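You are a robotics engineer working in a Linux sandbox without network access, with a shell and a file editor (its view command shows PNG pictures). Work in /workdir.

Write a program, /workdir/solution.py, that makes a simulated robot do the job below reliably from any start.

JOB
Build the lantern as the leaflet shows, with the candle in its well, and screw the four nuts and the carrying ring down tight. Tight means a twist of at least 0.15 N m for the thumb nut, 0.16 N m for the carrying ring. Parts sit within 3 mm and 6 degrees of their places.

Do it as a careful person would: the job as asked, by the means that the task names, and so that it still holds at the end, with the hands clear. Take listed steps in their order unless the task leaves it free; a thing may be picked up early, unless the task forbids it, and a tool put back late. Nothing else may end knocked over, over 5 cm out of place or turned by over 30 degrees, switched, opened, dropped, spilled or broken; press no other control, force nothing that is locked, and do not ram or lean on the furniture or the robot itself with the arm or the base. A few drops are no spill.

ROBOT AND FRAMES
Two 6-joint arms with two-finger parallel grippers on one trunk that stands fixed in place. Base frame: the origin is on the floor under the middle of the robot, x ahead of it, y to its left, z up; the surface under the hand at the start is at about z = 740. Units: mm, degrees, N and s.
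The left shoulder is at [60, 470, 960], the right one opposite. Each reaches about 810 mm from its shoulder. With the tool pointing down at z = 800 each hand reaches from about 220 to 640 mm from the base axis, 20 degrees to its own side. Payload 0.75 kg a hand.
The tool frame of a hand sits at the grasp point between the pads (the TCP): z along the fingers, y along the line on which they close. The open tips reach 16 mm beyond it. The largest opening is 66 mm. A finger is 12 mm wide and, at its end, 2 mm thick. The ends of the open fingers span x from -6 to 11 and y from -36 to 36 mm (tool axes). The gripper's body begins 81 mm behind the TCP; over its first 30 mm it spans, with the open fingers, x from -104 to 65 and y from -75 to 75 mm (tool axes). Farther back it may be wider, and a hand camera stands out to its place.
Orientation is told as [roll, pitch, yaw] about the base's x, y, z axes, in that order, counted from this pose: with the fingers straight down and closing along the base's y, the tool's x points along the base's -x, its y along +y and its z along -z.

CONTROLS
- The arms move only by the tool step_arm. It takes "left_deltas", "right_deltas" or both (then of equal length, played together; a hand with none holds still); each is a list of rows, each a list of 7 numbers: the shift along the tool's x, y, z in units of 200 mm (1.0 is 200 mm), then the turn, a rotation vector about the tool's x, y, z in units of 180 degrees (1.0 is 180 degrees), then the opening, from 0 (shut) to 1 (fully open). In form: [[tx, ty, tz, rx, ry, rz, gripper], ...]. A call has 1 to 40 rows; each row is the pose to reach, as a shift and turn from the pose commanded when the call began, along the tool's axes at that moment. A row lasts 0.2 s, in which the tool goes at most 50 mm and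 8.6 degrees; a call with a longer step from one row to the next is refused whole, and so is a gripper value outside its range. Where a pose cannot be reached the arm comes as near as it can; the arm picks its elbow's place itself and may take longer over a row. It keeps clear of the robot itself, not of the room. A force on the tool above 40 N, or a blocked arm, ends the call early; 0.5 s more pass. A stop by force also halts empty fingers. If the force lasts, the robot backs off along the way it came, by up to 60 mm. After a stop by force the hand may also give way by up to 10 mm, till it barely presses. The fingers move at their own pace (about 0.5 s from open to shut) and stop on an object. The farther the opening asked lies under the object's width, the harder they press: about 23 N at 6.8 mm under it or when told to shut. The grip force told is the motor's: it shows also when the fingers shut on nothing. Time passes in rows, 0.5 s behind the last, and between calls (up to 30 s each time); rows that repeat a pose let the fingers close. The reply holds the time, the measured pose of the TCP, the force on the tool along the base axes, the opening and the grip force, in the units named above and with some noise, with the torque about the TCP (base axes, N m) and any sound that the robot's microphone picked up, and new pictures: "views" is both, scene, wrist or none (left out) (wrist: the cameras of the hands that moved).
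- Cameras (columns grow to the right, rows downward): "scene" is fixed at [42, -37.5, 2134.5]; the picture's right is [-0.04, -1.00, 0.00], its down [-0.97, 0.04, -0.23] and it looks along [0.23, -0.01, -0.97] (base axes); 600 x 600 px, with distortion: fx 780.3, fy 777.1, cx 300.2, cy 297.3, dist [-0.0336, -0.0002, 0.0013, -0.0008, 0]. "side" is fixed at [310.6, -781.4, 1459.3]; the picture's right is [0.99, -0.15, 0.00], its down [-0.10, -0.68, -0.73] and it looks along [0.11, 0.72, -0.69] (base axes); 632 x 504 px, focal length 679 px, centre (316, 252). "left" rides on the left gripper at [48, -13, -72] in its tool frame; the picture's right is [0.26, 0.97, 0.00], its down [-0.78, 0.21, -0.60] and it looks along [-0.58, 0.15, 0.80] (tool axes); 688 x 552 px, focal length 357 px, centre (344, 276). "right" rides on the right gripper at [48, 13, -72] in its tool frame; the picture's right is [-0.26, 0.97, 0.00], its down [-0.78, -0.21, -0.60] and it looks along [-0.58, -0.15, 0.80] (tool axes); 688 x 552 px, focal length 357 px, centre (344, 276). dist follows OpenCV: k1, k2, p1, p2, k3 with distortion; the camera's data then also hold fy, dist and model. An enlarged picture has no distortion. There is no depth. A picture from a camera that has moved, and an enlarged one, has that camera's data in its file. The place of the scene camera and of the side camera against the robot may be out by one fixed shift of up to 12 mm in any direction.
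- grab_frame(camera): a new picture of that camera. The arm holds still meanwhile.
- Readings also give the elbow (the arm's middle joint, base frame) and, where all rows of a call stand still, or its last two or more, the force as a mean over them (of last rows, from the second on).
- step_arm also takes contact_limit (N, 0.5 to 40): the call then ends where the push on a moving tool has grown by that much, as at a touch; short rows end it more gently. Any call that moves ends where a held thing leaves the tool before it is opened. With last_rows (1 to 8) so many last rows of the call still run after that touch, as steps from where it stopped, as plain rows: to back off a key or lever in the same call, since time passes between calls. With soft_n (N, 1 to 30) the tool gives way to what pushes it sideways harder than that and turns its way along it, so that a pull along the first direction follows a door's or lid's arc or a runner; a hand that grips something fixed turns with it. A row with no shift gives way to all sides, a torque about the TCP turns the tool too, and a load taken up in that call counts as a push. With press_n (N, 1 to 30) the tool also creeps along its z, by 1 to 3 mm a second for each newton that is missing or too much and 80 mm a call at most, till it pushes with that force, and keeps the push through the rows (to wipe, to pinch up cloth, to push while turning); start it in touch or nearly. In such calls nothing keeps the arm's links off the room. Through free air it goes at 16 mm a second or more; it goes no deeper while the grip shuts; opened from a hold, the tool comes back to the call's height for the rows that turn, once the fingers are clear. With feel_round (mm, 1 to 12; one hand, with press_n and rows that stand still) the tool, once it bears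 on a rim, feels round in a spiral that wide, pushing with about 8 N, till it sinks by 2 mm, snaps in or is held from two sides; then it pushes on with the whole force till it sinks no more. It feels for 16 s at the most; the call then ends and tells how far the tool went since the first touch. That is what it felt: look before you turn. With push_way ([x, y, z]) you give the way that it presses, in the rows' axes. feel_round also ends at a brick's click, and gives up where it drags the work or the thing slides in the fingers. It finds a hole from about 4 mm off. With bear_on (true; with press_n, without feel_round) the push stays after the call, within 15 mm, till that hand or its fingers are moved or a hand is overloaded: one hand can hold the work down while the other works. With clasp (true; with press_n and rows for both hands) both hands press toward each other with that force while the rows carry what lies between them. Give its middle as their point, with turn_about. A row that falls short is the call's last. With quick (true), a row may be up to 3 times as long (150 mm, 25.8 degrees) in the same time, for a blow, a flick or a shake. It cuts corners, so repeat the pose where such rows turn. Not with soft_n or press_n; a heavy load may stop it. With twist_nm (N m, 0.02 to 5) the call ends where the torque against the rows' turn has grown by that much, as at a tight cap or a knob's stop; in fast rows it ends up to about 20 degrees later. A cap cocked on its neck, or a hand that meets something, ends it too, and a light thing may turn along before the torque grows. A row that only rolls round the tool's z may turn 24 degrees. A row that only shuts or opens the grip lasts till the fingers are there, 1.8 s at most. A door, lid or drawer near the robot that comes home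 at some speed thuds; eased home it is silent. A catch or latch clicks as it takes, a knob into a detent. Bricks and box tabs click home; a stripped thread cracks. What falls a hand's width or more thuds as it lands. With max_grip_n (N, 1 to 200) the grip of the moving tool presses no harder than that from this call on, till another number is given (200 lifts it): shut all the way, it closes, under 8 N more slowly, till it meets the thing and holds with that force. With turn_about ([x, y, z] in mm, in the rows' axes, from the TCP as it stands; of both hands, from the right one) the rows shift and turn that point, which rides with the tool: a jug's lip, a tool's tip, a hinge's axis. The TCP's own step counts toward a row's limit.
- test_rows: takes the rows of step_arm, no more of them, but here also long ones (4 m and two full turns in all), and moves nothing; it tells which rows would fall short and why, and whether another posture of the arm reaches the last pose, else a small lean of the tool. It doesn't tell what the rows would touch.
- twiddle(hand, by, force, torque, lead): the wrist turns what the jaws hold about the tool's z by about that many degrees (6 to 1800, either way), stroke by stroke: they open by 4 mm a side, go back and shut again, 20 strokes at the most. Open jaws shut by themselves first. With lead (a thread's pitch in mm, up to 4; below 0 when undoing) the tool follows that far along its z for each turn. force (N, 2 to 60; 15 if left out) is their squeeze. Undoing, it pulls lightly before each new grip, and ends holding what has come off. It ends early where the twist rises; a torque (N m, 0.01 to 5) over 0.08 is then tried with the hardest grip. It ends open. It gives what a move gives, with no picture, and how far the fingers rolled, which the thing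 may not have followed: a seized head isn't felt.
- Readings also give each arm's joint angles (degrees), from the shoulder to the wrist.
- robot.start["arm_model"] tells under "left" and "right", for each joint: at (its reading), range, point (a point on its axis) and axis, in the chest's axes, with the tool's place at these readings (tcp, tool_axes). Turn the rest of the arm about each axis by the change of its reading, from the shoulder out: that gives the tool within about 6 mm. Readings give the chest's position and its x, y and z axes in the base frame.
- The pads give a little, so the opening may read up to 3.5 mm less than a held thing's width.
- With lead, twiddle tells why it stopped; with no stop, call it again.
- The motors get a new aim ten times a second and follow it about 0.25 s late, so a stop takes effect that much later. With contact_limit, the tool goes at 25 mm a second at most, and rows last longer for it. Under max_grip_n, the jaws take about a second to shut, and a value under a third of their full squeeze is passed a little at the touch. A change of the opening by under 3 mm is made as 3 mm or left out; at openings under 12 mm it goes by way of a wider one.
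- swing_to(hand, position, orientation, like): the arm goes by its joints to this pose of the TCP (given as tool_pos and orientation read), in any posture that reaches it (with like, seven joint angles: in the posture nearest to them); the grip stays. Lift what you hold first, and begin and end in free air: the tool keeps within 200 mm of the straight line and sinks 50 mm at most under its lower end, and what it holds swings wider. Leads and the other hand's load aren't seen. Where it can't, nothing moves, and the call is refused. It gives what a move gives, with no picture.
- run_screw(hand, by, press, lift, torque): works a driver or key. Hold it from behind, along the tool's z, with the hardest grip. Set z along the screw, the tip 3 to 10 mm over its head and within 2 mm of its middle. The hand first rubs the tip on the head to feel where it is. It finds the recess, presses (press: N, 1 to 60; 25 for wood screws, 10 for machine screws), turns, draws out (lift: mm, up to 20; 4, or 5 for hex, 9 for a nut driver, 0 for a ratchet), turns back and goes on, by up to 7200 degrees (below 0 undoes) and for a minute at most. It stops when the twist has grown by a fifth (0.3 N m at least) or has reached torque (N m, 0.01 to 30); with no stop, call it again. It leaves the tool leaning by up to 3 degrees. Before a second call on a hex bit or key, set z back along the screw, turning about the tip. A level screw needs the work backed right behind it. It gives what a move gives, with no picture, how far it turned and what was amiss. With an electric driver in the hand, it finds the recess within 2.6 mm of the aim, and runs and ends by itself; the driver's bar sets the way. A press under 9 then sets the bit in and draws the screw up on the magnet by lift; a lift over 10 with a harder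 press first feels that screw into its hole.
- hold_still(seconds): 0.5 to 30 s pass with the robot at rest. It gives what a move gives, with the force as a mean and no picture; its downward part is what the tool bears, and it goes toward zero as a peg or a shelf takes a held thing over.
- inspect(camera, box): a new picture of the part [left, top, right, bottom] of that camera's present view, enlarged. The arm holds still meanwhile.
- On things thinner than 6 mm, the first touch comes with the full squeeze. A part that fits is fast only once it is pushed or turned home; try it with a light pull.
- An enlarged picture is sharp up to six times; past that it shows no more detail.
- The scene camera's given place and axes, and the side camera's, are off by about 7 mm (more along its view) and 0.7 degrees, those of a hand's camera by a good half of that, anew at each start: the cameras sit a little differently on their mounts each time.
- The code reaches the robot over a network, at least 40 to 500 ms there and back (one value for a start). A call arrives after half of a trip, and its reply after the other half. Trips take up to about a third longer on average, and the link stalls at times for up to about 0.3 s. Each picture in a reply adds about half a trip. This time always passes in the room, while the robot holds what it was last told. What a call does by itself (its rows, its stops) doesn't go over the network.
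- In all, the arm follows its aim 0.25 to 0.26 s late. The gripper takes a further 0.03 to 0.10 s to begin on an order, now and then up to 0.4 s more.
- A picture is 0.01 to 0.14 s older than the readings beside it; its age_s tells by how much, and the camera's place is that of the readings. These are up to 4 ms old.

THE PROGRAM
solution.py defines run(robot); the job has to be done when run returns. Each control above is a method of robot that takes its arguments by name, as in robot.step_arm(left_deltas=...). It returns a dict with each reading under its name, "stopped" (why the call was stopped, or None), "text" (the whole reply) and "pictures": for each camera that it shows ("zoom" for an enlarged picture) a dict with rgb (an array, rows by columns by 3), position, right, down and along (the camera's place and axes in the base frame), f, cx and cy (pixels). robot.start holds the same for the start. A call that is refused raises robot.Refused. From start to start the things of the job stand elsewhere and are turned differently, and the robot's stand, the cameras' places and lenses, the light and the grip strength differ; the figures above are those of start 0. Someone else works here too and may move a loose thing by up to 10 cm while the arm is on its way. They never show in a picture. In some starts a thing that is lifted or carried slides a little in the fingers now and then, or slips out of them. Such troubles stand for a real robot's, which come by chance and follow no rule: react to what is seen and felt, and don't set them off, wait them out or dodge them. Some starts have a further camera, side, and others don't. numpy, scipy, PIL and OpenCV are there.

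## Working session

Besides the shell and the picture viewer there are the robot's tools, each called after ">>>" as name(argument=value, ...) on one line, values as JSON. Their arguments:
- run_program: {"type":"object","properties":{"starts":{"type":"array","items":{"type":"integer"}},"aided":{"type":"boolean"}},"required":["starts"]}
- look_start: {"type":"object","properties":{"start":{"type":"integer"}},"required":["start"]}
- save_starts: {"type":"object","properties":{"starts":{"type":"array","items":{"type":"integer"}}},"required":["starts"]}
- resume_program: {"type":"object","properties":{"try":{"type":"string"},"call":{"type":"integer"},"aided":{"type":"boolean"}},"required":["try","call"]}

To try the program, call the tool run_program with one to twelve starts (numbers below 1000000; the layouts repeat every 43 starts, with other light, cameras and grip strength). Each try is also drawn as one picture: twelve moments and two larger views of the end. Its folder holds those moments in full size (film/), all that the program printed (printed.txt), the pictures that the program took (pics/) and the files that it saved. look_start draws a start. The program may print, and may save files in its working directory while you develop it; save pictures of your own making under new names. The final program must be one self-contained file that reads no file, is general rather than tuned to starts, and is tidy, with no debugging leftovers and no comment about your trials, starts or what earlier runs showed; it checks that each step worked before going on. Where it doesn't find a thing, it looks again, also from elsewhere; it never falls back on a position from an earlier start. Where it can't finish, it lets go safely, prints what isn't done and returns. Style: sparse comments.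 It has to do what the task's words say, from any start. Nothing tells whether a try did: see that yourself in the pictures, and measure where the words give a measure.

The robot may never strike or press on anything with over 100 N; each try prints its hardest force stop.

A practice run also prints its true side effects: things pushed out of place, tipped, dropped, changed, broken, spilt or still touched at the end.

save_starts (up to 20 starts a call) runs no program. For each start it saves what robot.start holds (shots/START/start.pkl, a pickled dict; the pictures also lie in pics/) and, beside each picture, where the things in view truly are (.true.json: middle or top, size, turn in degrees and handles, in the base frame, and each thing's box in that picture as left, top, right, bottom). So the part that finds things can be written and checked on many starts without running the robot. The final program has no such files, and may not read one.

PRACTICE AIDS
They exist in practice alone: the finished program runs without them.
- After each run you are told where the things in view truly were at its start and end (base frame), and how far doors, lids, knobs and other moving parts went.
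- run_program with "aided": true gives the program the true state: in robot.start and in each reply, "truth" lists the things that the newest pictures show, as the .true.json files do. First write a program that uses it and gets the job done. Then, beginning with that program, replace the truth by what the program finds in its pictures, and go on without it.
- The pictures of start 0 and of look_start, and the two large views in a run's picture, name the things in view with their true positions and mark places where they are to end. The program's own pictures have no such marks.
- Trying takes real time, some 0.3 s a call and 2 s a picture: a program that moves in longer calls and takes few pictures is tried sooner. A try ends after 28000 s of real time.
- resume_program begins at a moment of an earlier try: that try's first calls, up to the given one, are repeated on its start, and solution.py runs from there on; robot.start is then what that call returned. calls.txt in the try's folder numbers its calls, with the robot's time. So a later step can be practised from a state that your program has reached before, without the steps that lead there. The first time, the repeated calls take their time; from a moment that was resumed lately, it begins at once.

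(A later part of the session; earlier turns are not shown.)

```bash
cd /workdir; sed -n 760,1400p solution.py
```

```text
    @property
    def body(self):
        return next((b for b in self.parent.world.parts[self.kind] if b.seat is self), None)

    @property
    def holder(self):
        return self.parent.parent or self.parent

    @property
    def done(self):
        return self.body is not None and self.tight == self.thread

    @property
    def empty(self):
        return not any(b.found and b.parent not in b.world.tools and norm(b.p - self.T[:3, 3]) < 15
                       for b in self.parent.world.parts[self.kind])

    def targets(self, T=None):
        T = self.T if T is None else T
        return [T @ flat(0, 0, (self.entry - 4) * self.thread, yaw) for yaw in range(0, 360, self.period or 15)]

    def nearest(self, body):
        yaw = yaw_of(inv(self.T) @ body.T)
        return self.T @ flat(0, 0, 0, yaw - wrap(yaw, self.period) if self.period else yaw)

    def miss(self, body):
        return untwist(inv(self.nearest(body)) @ body.T)

    def sunk(self, body):
        """How far a body's foot has gone in; of a wide one, its highest corner."""
        P = body.shape.points * (self.kind in ("pane", "roof"))
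        return self.entry - apply(inv(self.T) @ body.T, P[P[:, 2] < 0.1])[:, 2].max()

    def guides(self, body):
        x = self.miss(body)
        return (norm(x[:2]) < self.leeway + 0.6 and 0.6 * self.bite < self.sunk(body) < self.entry + 4
                and norm(x[3:5]) < 12 and abs(x[5]) < (25 if self.kind == "post" else 6))

    def holds(self, body):
        x = self.miss(body)
        return norm(x[:2]) < self.leeway and abs(x[2]) < 2.7 and norm(x[3:]) < 5.5

    def takes(self, body):
        return self.guides(body) if self.thread else self.holds(body)


class World:
    def __init__(self):
        self.P, self.frames, self.arms = np.zeros((0, 0)), [], {}
        self.parts = {kind: [Body(self, kind) for _ in range(4 if kind in ("post", "pane", "nut") else 1)]
                      for kind in SHAPES}
        base, roof, board, rack = map(self.one, ("base", "roof", "board", "rack"))
        self.seats = {
            "post": [Seat("post", base, flat(50 * a, 50 * b, 19, 180 + 90 * k), 360, 138) for k, (a, b) in enumerate(CORNERS)],
            "candle": [Seat("candle", base, flat(0, 0, 19), 0, 5)],
            "pane": [Seat("pane", base, flat(0, 0, 24, 90 * k) @ flat(0, 50, 0), 180, 115) for k in range(4)],
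            "roof": [Seat("roof", base, flat(0, 0, 139), 90, 18)],
            "cowl": [Seat("cowl", roof, flat(0, 0, 44), 0, 24)],
            "nut": [Seat("nut", base, flat(50 * a, 50 * b, 147), 0, 10) for a, b in CORNERS],
            "ring": [Seat("ring", roof, flat(0, 0, 60), 0, 8)]}
        self.slots = {"post": [Seat("post", board, flat(35 * a, 35 * b, 10), 90, 26) for a, b in CORNERS],
                      "pane": [Seat("pane", rack, flat(x, 0, 6, 90), 180, 14) for x in (-75, -25, 25, 75)]}
        for kind, sd in (("post", (0.5, 0.5, 0.2, 0.1, 0.1, 1)), ("pane", (1, 0.4, 0.2, 1, 0.1, 0.3))):
            for body, slot in zip(self.parts[kind], self.slots[kind]):
                body.put(slot.local, slot.parent, sd)

    @property
    def bodies(self):
        return [b for group in self.parts.values() for b in group if b.found]

    @property
    def tools(self):
        return [arm.tool for arm in self.arms.values()]

    def one(self, kind):
        return self.parts[kind][0]

    def absorb(self, H, cov, x, info):
        """Takes in the best twist x of a measurement with the prior cov and the information info."""
        prior = np.linalg.inv(cov)
        gain = self.P @ H.T @ prior
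        self.P = self.P - gain @ (cov - np.linalg.inv(info + prior)) @ gain.T
        self.P = (self.P + self.P.T) / 2
        step = gain @ x
        for frame in self.frames:
            frame.correct(step[frame.at])

    def assume(self, body, T, sd):
        """Takes in that a body lies within sd of the pose T, which rides with its parent."""
        H = body.jacobian_in(body.parent)
        cov, info = H @ self.P @ H.T + FIT_NOISE, np.diag(1 / np.square(sd))
        self.absorb(H, cov, np.linalg.solve(info + np.linalg.inv(cov), info @ untwist(inv(body.T) @ T)), info)

    def screens(self, camera, but=()):
        """What may hide an edge: solids in the camera's frame, each with a margin."""
        back = inv(camera.T)
        found = [(back @ T, s, 0.5) for b in self.bodies if b not in but and not b.shape.clear for T, s in b.solids()]
        found.append((back, PLATFORM, 3))
        for arm in self.arms.values():
            if camera is arm.camera:
                found += [(back @ T, s, -2 if but and but[0].shape.clear else 0.6) for T, s in arm.fingers(arm.T)]
            else:
                found += [(back @ T, s, 1.5 if arm.held in but else 5) for T, s in arm.solids()]
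        return found

    def obstructed(self, point, eyes, but, arm=None):
        """How much stands between a point and each of these places of a camera: from 0 to 2."""
        solids = [pair for b in self.bodies if b is not but and not b.shape.clear for pair in b.solids()]
        solids += arm.solids() if arm else []
        return sum(np.any([0 * eyes[:, 0]] + [s.hides(apply(inv(T), eyes), apply(inv(T), point), margin) for T, s in solids], 0)
                   for margin in (1, 7))

    @staticmethod
    def unhidden(view, P, screens):
        """Which of the points P, in the camera's frame, show in the view."""
        ok = (P[:, 2] > 15) & view.inside(view.pixels(P))
        rays, far = unit(P), norm(P)
        for T, solid, margin in screens:
            middle = apply(T, solid.middle)
            reach = solid.radius + margin
            near = ok & (norm(np.cross(rays, middle)) < reach) & (far > norm(middle) - reach)
            if near.any():
                back = inv(T)
                ok[near] = ~solid.hides(apply(back, P[near]), back[:3, 3], margin)
        return ok

    def edges(self, view, parts, screens):
        """A function that gives the visible edge points of some rigidly joined shapes at a pose."""
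        def visible(T):
            found = []
            for k, (shape, local) in enumerate(parts):
                P, G, group = shape.outline(inv(T @ local)[:3, 3])
                found.append((apply(local, P), G @ local[:3, :3].T, group + 100 * k))
            P, G, group = map(np.concatenate, zip(*found))
            own = [(T @ local, s, -0.15) for shape, local in parts if not shape.clear for s in shape.solids]
            ok = self.unhidden(view, apply(T, P), screens + own)
            return P[ok], G[ok], group[ok]
        return visible

    def fit(self, view, camera, bodies, noise=FIT_NOISE, near=None):
        """Fits bodies as one rigid group, looking no farther than near (mm and degrees) if that is given."""
        first = bodies[0]
        H = first.jacobian_in(camera)
        # a small thing's distance is poorly told by its size in the picture
        depth = np.r_[apply(inv(first.T), camera.p) - first.shape.middle, 0, 0, 0] * 0.08 / first.shape.radius
        cov = spread = H @ self.P @ H.T + noise + np.outer(depth, depth)
        if near is not None:
            A = adjoint(pose(first.shape.middle))
            spread = np.linalg.inv(np.linalg.inv(cov) + np.linalg.inv(A @ np.diag(np.repeat(near, 3) ** 2.0) @ A.T))
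        edges = self.edges(view, [(b.shape, inv(first.T) @ b.T) for b in bodies], self.screens(camera, bodies))
        fit = match(view, inv(camera.T) @ first.T, edges, cov, spread)
        fit.H, fit.cov = H, cov
        return fit

    def prefer(self, view, camera, body, others, bonus, noise=FIT_NOISE):
        """Moves a body to one of some other local poses if that fits clearly better. Tells whether it did."""
        options, scores = [body.local] + others, []
        for body.local in options:
            fit = self.fit(view, camera, [body], noise)
            scores.append(fit.hits - 0.65 * fit.count - 0.3 * fit.surprise + bonus * (not scores))
        body.local = options[int(np.argmax(scores))]
        return body.local is not options[0]

    def rewind(self, view, camera, body):
        """Turns a body's estimate about its axis to where it fits best."""
        body.loosen((0, 0, 0, 0, 0, 8))
        self.prefer(view, camera, body, [body.local @ flat(0, 0, 0, yaw) for yaw in range(20, 180, 20)], 0)

    def measure(self, view, camera, bodies, least=0.55, wary=False, **options):
        """As fit, and a good fit corrects the estimate. If wary, a poor fit gives way to a clearly better one farther off."""
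        body, fit = bodies[0], self.fit(view, camera, bodies, **options)
        fit.good, kept = fit.passes(least), (self.P, body.local)
        for level in body.mishaps() if wary else ():
            if fit.good and fit.share > 0.72:
                break
            other = self.fit(view, camera, bodies, **options)
            better = other.merit > fit.merit + fit.good * (4 + 0.08 * fit.count)
            if better and other.passes(least + 0.08) and other.hits > 12 + 4 * level:
                fit, other.good, kept = other, True, (self.P, body.local)
        self.P, body.local = kept
        if fit.good:
            self.absorb(fit.H, fit.cov, fit.x, fit.info)
        return fit


# ---------------------------------------------------------------- finding things

# Bounds on log(green), log(red / blue) and log(red / green), all against the table's grey.
BROWN, WOOD = ((-1.6, 0.07, 0.05), (-0.42, 0.42, 0.25)), ((-0.5, 0.24, 0.06), (0.4, 0.65, 0.23))
FLAME = ((-1, 0.66, 0.15), (0.5, 1.2, 0.33))
WHITE, GREY = ((0.08, -0.16, -0.08), (1, 0.14, 0.06)), ((-0.55, -0.07, -0.04), (0.18, 0.08, 0.04))
COLOURS = {"base": BROWN, "roof": BROWN, "board": WOOD, "rack": WOOD, "leaflet": WHITE, "post": WHITE, "pane": WHITE,
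           "candle": ((-0.25, 0.085, -0.02), (0.7, 0.27, 0.085)), "cowl": ((-2.5, 0.55, 0.36), (0.6, 1.7, 0.85)),
           "nut": ((-1.8, 0.68, 0.08), (0.9, 2.4, 0.35)), "ring": ((-4, -0.3, -0.15), (-0.58, 0.07, 0.05))}
AREA = ((150, -760), (800, 640))


def grid(lo, hi, step, z=TABLE):
    x, y = np.meshgrid(np.arange(lo[0], hi[0], step), np.arange(lo[1], hi[1], step), indexing="ij")
    return np.dstack([x, y, np.full(x.shape, z, float)])


def resting(kind, turn):
    R = rot(turn)
    return pose(-(SHAPES[kind].points @ R[2]).min() * Z, R)


def ways_to_rest(kind):
    """A part's stable poses on a table, the usual one first, each with the turn after which it looks the same."""
    turns = {"base": [((0, 0, 0), 90)], "board": [((0, 0, 0), 90)], "rack": [((0, 0, 0), 180)],
             "roof": [((0, 0, 0), 90)], "pane": [((90, 0, 0), 180)],
             "post": [((0, 0, 0), 90), ((90, 0, 0), 180)], "ring": [((104, 0, 0), 360), ((0, 0, 0), 180)],
             "candle": [((0, 0, 0), 0), ((90, 0, 0), 360)], "cowl": [((0, 0, 0), 0), ((180, 0, 0), 0)],
             "nut": [((0, 0, 0), 0), ((180, 0, 0), 0), ((90, 0, 0), 360), ((46, 0, 0), 360)]}
    return [(resting(kind, turn), period) for turn, period in turns[kind]]


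def level(T, ways, z=TABLE):
    """The stable pose at the height z that is nearest to T."""
    rest = min((r for r, _ in ways), key=lambda r: abs(lean_of(r) - lean_of(T)))
    k = 2 if 30 < lean_of(rest) < 150 else 0
    yaw = np.degrees(np.arctan2(T[1, k], T[0, k]) - np.arctan2(rest[1, k], rest[0, k]))
    return flat(*T[:2, 3], z, yaw) @ rest


class Sight:
    """A picture with its camera, and what of the table it shows."""

    def __init__(self, world, view, camera, enlarge=None, grey=None):
        self.world, self.view, self.camera, self.enlarge = world, view, camera, enlarge
        self.grey = self.table_colour() if grey is None else grey
        r, g, b = np.log((view.soft + 2) / (self.grey + 2)).transpose(2, 0, 1)
        self.tones = np.dstack([g, r - b, r - g])

    def table_colour(self):
        P = grid((250, -400), (650, 400), 8).reshape(-1, 3)
        colours = self.view.lookup(self.view.soft, self.pixels(P[self.shows(P)]))
        colours = colours if len(colours) > 200 else self.view.soft[::4, ::4].reshape(-1, 3)
        plain = (colours[:, 1] > 75) & (np.ptp(colours, axis=1) < 0.18 * colours[:, 1])
        return np.median(colours[plain] if plain.any() else colours, 0)

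    def pixels(self, P):
        return self.view.pixels(apply(inv(self.camera.T), P))

    def shows(self, P, but=()):
        return self.world.unhidden(self.view, apply(inv(self.camera.T), P), self.world.screens(self.camera, but))

    def mask(self, bounds):
        return ((self.tones > bounds[0]) & (self.tones < bounds[1])).all(2).astype(np.float32)

    def unexplained(self, kind):
        """Where the kind's colour shows and no known thing of that colour accounts for it."""
        mask = self.mask(COLOURS[kind])
        known = [(T, s) for b in self.world.bodies if COLOURS[b.kind] == COLOURS[kind] for T, s in b.solids()]
        known += [(T, s) for arm in self.world.arms.values() for T, s in arm.solids()] + [(np.eye(4), PLATFORM)]
        for T, solid in known:
            P = apply(inv(self.camera.T) @ T, solid.points)
            if P[:, 2].min() > 5:
                outline = cv2.convexHull(np.clip(self.view.pixels(P), -5000, 5000).astype(np.int32))
                cv2.fillConvexPoly(mask, outline, 0)
        return mask

    def blobs(self, kind, ways, area, relief):
        """For each way and turn of a part, the places where it would best cover its colour: on the table, or on a relief."""
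        view, shape = self.view, SHAPES[kind]
        own, table = self.unexplained(kind), self.mask(GREY)
        solids = shape.solids if kind == "ring" else shape.solids[:1]
        size = 2 * max(s.radius for s in solids)
        inner = np.vstack([s.middle + 0.8 * (s.skin(size / 7) - s.middle) for s in solids])
        inner = inner[rng.permutation(len(inner))[:70]]
        hull, middle = np.vstack([s.points for s in solids]), shape.middle
        places = grid(*area, np.clip(size / 16, 2.5, 16)).reshape(-1, 3)
        if relief:
            places[:, 2] = relief.height(places, 2)
        places = places[apply(inv(self.camera.T), places)[:, 2] > 30]
        places = places[view.inside(self.pixels(places), -view.w / 4)]
        if not len(places):
            return []
        scale = view.f[0] / np.median(norm(places - self.camera.p))
        if kind == "ring":
            own *= cv2.morphologyEx(self.tones[..., 0], cv2.MORPH_BLACKHAT, np.ones(2 * [int(17 * scale) * 2 + 3])) > 0.3
        near = cv2.blur(own, (max(3, int(size * scale * 0.7)),) * 2)
        outward = np.array([heading(a)[:2] for a in range(0, 360, 24)])
        found = []
        for rest, period in ways:
            at = places[view.lookup(near, self.pixels(places + apply(rest, middle)[2] * Z)) > 0.12]
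            for yaw in np.arange(-period / 2, period / 2, 10) if period else [0]:
                T = flat(0, 0, 0, yaw) @ shifted(rest, -apply(rest, middle) * (1, 1, 0))
                uv = self.pixels(at[:, None] + apply(T, inner))
                seen = view.inside(uv, 0)
                score = (view.lookup(own, uv) * seen).sum(1) / np.maximum(seen.sum(1), 0.7 * len(inner))
< truncated lines 292-343 >
...f ranked(self, body, blobs, relief, near):
        """Some blobs' poses for a body, fitted to the edges, with their scores and the best first."""
        trials, group = [], body.load()
        for score, place, T in blobs:
            T = shifted(T, place)
            body.rest(T, 40, 30)
            buried = relief and np.mean(relief.room(apply(T, body.shape.skin)[:, None], 0) < -3) > 0.12
            if not buried and self.shows(apply(T, body.shape.points), group + self.world.parts["pane"]).mean() > 0.3:
                fit = self.world.fit(self.view, self.camera, group, ROUGH_NOISE, near)
                trials.append((score + fit.hits / (fit.count + 10), T @ twist(fit.x) if fit.share > 0.5 else T, place[2]))
        return sorted(trials, key=lambda t: -t[0])

    def glow(self, T):
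        """How well a flame shows where a candle at T has it. One that does not show points away."""
        flame = self.view.lookup(self.mask(FLAME), self.pixels(apply(T, np.outer((65, 68, 71), Z))))
        return flame.mean() + 0.1 * T[:3, 2] @ unit(T[:3, 3] - self.camera.p)

    def identifies(self, body, ways, relief):
        """Tells in which of some ways a body lies, near its estimate."""
        close = Sight(self.world, self.close_up([body]), self.camera, grey=self.grey)
        area = body.middle[:2] + np.outer((-1, 1), 2 * [8 + 0.4 * body.shape.radius])
        body.forget()
        blobs = [best[0] for best in close.blobs(body.kind, ways, area, relief) if best]
        for score, T, z in close.ranked(body, blobs, relief, (3, 6))[:1]:
            body.rest(level(T, ways, z), 40, 30)
            if score > (1.32 if body.kind == "ring" else 1.1) and close.confirms(body, near=(3, 5)):
                body.rest(level(body.T, ways, z))
                if body.kind == "candle" and lean_of(body.T) > 30:
                    body.rest(max((body.T, body.T @ pose(62 * Z, rot(180 * Y))), key=close.glow))
                return True
        body.forget()
        return False

    def discover(self, body, ways, area, relief):
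        """Looks for a body that is not yet found, by its colour first and then by its edges."""
        blobs, apart = [], 1.2 * body.shape.solids[0].radius
        for blob in sorted(sum(self.blobs(body.kind, ways, area, relief), []), key=lambda blob: -blob[0]):
            if len(blobs) < 8 and all(norm(blob[1] - other[1]) > apart for other in blobs):
                blobs.append(blob)
        for score, T, z in self.ranked(body, blobs, relief, (6, 6))[:3]:
            body.rest(level(T, ways, z), 40, 30)
            if score > 0.7 and (self.identifies(body, ways, relief) if len(ways) > 1 else self.confirms(body, near=(5, 8))):
                return True
        body.forget()
        return False

    def table_front(self):
        """How near to the robot the table is seen to come."""
        nearest = min(apply(b.T, b.shape.points)[:, 0].min() for b in self.world.bodies)
        P = grid((150, -380), (nearest + 8, 380), 3)[::-1]
        seen = self.shows(P.reshape(-1, 3)).reshape(P.shape[:2])
        tone = self.view.lookup(self.tones[..., 0], self.pixels(P))
        for k in range(2, len(P) - 2):
            both = seen[k - 2:k + 3].all(0)
            if both.sum() < 30 or np.median(np.ptp(tone[k - 2:k + 3, both], axis=0)) > 0.06:
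                return min(P[k, 0, 0], nearest)
        return min(170, nearest)

    def find_leaflet(self):
        """It stands behind the parts and faces the robot."""
        leaflet, white = self.world.one("leaflet"), self.mask(WHITE)
        places = np.array([b.p for b in self.world.bodies])
        inner = leaflet.shape.middle + 0.95 * (leaflet.shape.solids[0].skin(25) - leaflet.shape.middle)
        trials = []
        for x in (20, 90, 160):
            for y in (-100, 0, 100, 200):
                leaflet.rest(flat(places[:, 0].max() + x, self.world.one("base").p[1] + y, TABLE), 200, 15)
                fit = self.world.fit(self.view, self.camera, [leaflet], near=(40, 9))
                T = leaflet.T @ twist(fit.x)
                trials.append((fit.hits / (fit.count + 15) + 0.5 * self.view.lookup(white, self.pixels(apply(T, inner))).mean(), T))
        score, T = max(trials, key=lambda t: t[0])
        leaflet.rest(flat(*T[:2, 3], TABLE, yaw_of(T)), 4, 1)
        if score < 0.6:
            leaflet.forget()
        return leaflet.found


# ---------------------------------------------------------------- the arms

FRICTION = np.array([0.15, 0.65, 0.3, 0.15, 0.2, 0.2])
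STIFFNESS = np.array([43, 265, 227, 78, 37, 10.4])
LOWEST = np.array([-150, -95, 25, -110, 12, -165])
HIGHEST = np.array([150, 68.5, 170, 110, 121, 165])
PARKED = np.array([-70.0, -35, 110, 0, 95, -50])
FLEX = np.array([0.3, 0.3, 0.3, 0.06, 0.06, 0.06])


def between(A, B, t):
    return pose(A[:3, 3] + t * (B[:3, 3] - A[:3, 3]), A[:3, :3] @ rot(t * rotvec(inv(A) @ B)))


def strides(arms, a, b):
    """The aims that lead from a to b in rows that are short enough."""
    x = np.array([untwist(inv(forward(arm.hand, p)) @ forward(arm.hand, q)) for arm, p, q in zip(arms, a, b)])
    ends = np.linspace(a, b, 2 + int(max(norm(x[:, :3]).max() / 46, norm(x[:, 3:]).max() / 8)))
    return [b] if len(ends) == 2 else [aim for p, q in zip(ends, ends[1:]) for aim in strides(arms, p, q)]


def play(paths, free=True, **options):
    """Takes arms along paths of joint readings, leading each joint by its friction. Returns why they stopped, if so."""
    arms = list(paths)
    count = max(map(len, paths.values()))
    todo = [np.array([paths[arm][min(k, len(paths[arm]) - 1)] for arm in arms]) for k in range(count)]
    while todo:
        start = before = np.array([arm.q for arm in arms])
        aims = [np.array([arm.aim for arm in arms])]
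        lead = aims[0] - start
        while todo and len(aims) < 36:
            lead = np.clip(lead + 4 * (todo[0] - before), -FRICTION, FRICTION)
            before = todo.pop(0)
            aims += strides(arms, aims[-1], before + lead)
        if len(aims) > 41:
            todo.insert(0, before)
        aims = np.array(aims[1:41])
        rows = {arm.hand + "_deltas": arm.rows(aims[:, k]) for k, arm in enumerate(arms)}
        reply = arms[0].robot.step_arm(**rows, **options)
        for k, arm in enumerate(arms):
            arm.read(reply)
            arm.aim = arm.q.copy() if reply["stopped"] else aims[-1, k]
            if free and not reply["stopped"]:
                lag = arm.aim - arm.q
                stuck = lag - np.clip(lag, -1.3 * FRICTION, 1.3 * FRICTION)
                arm.aim = arm.aim - np.where(abs(arm.q - start[k]) > 0.15, 0.7 * (lag - lead[k]), stuck)
        if reply["stopped"]:
            return reply["stopped"]
    return None


class Arm:
    def __init__(self, robot, world, hand):
        self.robot, self.world, self.hand = robot, world, hand
        read = self.read_pose(robot.start)
        self.mount = inv(read) @ View(robot.start["pictures"][hand]).told
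        self.joints = Joints(world, hand, inverse(hand, read))
        self.wrist = Frame(world, np.eye(4), self.joints, (1.2, 1.2, 0.7, 0.3, 0.3, 0.3))
        self.tool = Frame(world, np.eye(4), self.wrist, FLEX)
        self.camera = Frame(world, self.mount, self.tool, (2.8, 2.8, 4.9, 0.25, 0.25, 0.25))
        self.aim = self.q.copy()
        self.read(robot.start)
        self.opening, self.width, self.view = MAX_GAP, 0.0, None
        world.arms[hand] = self

    @property
    def q(self):
        return self.joints.q

    @property
    def T(self):
        return self.tool.T

    @property
    def held(self):
        return next((b for b in self.world.bodies if b.parent is self.tool), None)

    @property
    def parked(self):
        return abs(self.q - PARKED).max() < 8

    @property
    def gripping(self):
        return self.opening == 0 and max(self.width - 4.5, 0.6) < self.gap < self.width + 2.5

    def read_pose(self, reply):
        turn = Rotation.from_euler("xyz", reply[self.hand + "_orientation"], degrees=True)
        return pose(reply[self.hand + "_tool_pos"], turn.as_matrix() @ TOOL_DOWN)

    def read(self, reply):
        self.gap = reply[self.hand + "_finger_gap"]
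        self.force = np.array(reply.get(self.hand + "_mean force", reply[self.hand + "_contact_force"]))
        self.torque = reply[self.hand + "_moment"][2]
        self.arrive(self.read_pose(reply), np.delete(reply[self.hand + "_joint angles"], 2))
        return reply

    def arrive(self, read, near):
        q = inverse(self.hand, read, near)
        keep, at = np.exp(-norm(q - self.q) / 40), self.tool.at
        self.world.P[at] *= keep
        self.world.P[:, at] *= keep
        self.tool.loosen(FLEX * np.sqrt(1 - keep ** 2))
        self.tool.local = twist(keep * untwist(self.tool.local))
        self.joints.q = q
        self.joints.correct(0)

    def picture(self):
        self.view = View(self.robot.grab_frame(camera=self.hand)["pictures"][self.hand])
        self.arrive(self.view.told @ inv(self.mount), self.q)
        return self.view

    def sight_fingers(self, view):
        """Fixes the camera's place on the hand by the fingertips in its picture."""
        H = self.tool.jacobian_in(self.camera)
        cov = H @ self.world.P @ H.T + FIT_NOISE
        edges = self.world.edges(view, [(fingertips_shape(self.gap), np.eye(4))], [])
        fit = match(view, inv(self.camera.local), edges, cov, cov)
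        if fit.share > 0.7:
            self.world.absorb(H, cov, fit.x, fit.info)
        return fit.share > 0.7

    def fingers(self, T):
        return [(T @ pose(side * self.gap / 2 * Y), solid) for side, solid in FINGERS.items()]

    def solids(self, q=None):
        q = self.q if q is None else q
        T, points, limbs = self.pose_at(q), chain(self.hand, q + self.joints.offsets)[2], []
        for a, b in (points[1:3], points[2:4]):
            z = unit(b - a)
            y = unit(np.cross(Z, z))
            limbs.append((pose(a, np.array([np.cross(y, z), y, z]).T), LIMB))
        return self.fingers(T) + [(T, s) for s in PALM + [LENS]] + limbs

    def skin(self, q=None):
        return np.vstack([apply(T, solid.skin(20)) for T, solid in self.solids(q)])

    def solve(self, T):
        """The readings at which the tool truly has the pose T."""
        nominal = shifted(inv(self.joints.parent.T) @ T @ inv(self.wrist.local @ self.tool.local), shoulder(self.hand))
        return inverse(self.hand, nominal) - self.joints.offsets

    def pose_at(self, q):
        flange = shifted(forward(self.hand, q + self.joints.offsets), -shoulder(self.hand))
        return self.joints.parent.T @ flange @ self.wrist.local @ self.tool.local

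    def strain(self, T):
        """How awkward each of the poses T is; infinite where the arm cannot take it."""
        q = self.solve(T)
        cost = ((np.maximum(60 - q[..., 2], 0) / 20) ** 2 + (q[..., 3] / 70) ** 2 + ((180 - lean_of(T)) / 28) ** 2
                + (np.maximum(35 - q[..., 4], 0) / 15) ** 2 + (np.maximum(abs(q[..., 5]) - 110, 0) / 35) ** 2
                + (np.maximum(q[..., 1] - 64, 0) / 3) ** 2)
        return np.where(((q > LOWEST) & (q < HIGHEST)).all(-1), cost, np.inf)

    def play(self, path, **options):
        return play({self: path}, **options)

    def rows(self, aims):
        back = inv(forward(self.hand, self.aim))
        return [[*map(float, untwist(back @ forward(self.hand, q)) / (200, 200, 200, 180, 180, 180)),
                 self.opening / MAX_GAP] for q in aims]

    def line(self, T, step=30.0, start=None):
        A = self.T if start is None else start
        x = untwist(inv(A) @ T)
        n = int(max(1, np.ceil(norm(x[:3]) / step), np.ceil(norm(x[3:]) / min(6, step))))
        return [self.solve(between(A, T, (k + 1) / n)) for k in range(n)]

    def curve(self, corners, step=38.0):
        """Rows along straight pieces in joint space, eased at both ends."""
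        qs = np.vstack([np.linspace(a, b, 25)[1:] for a, b in zip([self.q] + corners, corners)])
        qs = np.vstack([self.q, qs])
        poses = [forward(self.hand, q) for q in qs]
        steps = np.array([untwist(inv(A) @ B) for A, B in zip(poses, poses[1:])])
        effort = np.max([norm(steps[:, :3]) / step, norm(steps[:, 3:]) / 7.2, abs(np.diff(qs, axis=0)).max(1) / 14], 0)
        effort = np.r_[0, np.cumsum(effort + 1e-9)]
        pace = np.ones(int(np.ceil(effort[-1])) + 1)
        pace[[0, -1]] = 0.5
        marks = np.cumsum(pace) / pace.sum() * effort[-1]
        return list(np.array([np.interp(marks, effort, q) for q in qs.T]).T)

    def move(self, T, step=30.0, **options):
        path = self.line(T, step)
        return self.play(path + path[-1:], **options)

    def settle(self, T, point=(0, 0, 0), within=0.6, tries=6):
        """Corrects until a point of the tool is within so many mm of where it lies with the tool at T."""
        for _ in range(tries):
            miss = apply(T, point) - apply(self.T, point)
            if norm(miss * (1, 1, 0.6)) < within and norm(rotvec(inv(self.T) @ T)) < 0.3 + within / 2:
                return True
            if self.move(T):
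                break
        return False

    def sway(self, T, point, press, reach, turn=(0, 0), rows=12, lead_in=()):
        """Bears down from T with a force that grows from press[0] to press[1], while a point of the tool
        sways by reach in all directions, rocks by turn[0] and twists by turn[1]."""
        q, at = self.solve(T), apply(T, point)
        _, axes, pivots = chain(self.hand, q + self.joints.offsets)
        J = np.cross(axes, at - pivots) / 1000
        give = np.degrees(J / STIFFNESS[:, None])
        soft = give[:, :2] * np.array([1, 0, 0, 1, 1, 1])[:, None]
        soft = soft @ np.linalg.inv(1000 * np.radians(J[:, :2].T @ soft))
        sink = -give[:, 2] + 0.5 * soft @ (1000 * np.radians(J[:, :2].T @ give[:, 2]))
        spin = np.array([self.solve(turned(T, axis, at)) - q for axis in (X, Y, Z)]).T
        path, phase = list(lead_in), rng.uniform(0, 360)
        for k in range(1, rows + 1):
            force, size = (np.interp(k, (1, rows), x) for x in (press, reach))
            side = np.sin(k * np.pi / 3) * heading(phase + 11 * k)
            angles = turn[0] * np.cross(side, Z) + turn[1] * np.sin(k * np.pi / 4) * Z
            path.append(q + force * sink + soft @ (size * side[:2]) + spin @ angles)
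        return self.play(path + path[-1:], free=False)

    def roll(self, angle, step, **options):
        """Turns the wrist alone; a positive angle tightens."""
        ends = np.linspace(0, angle * SIDE[self.hand], int(abs(angle) / step) + 2)[1:]
        aims = self.aim + np.outer(np.r_[ends, ends[-1]], np.arange(6) == 5)
        reply = self.read(self.robot.step_arm(**{self.hand + "_deltas": self.rows(aims)}, **options))
        self.aim = self.q.copy() if reply["stopped"] else aims[-1]
        return reply["stopped"]

    def bear(self, force):
```

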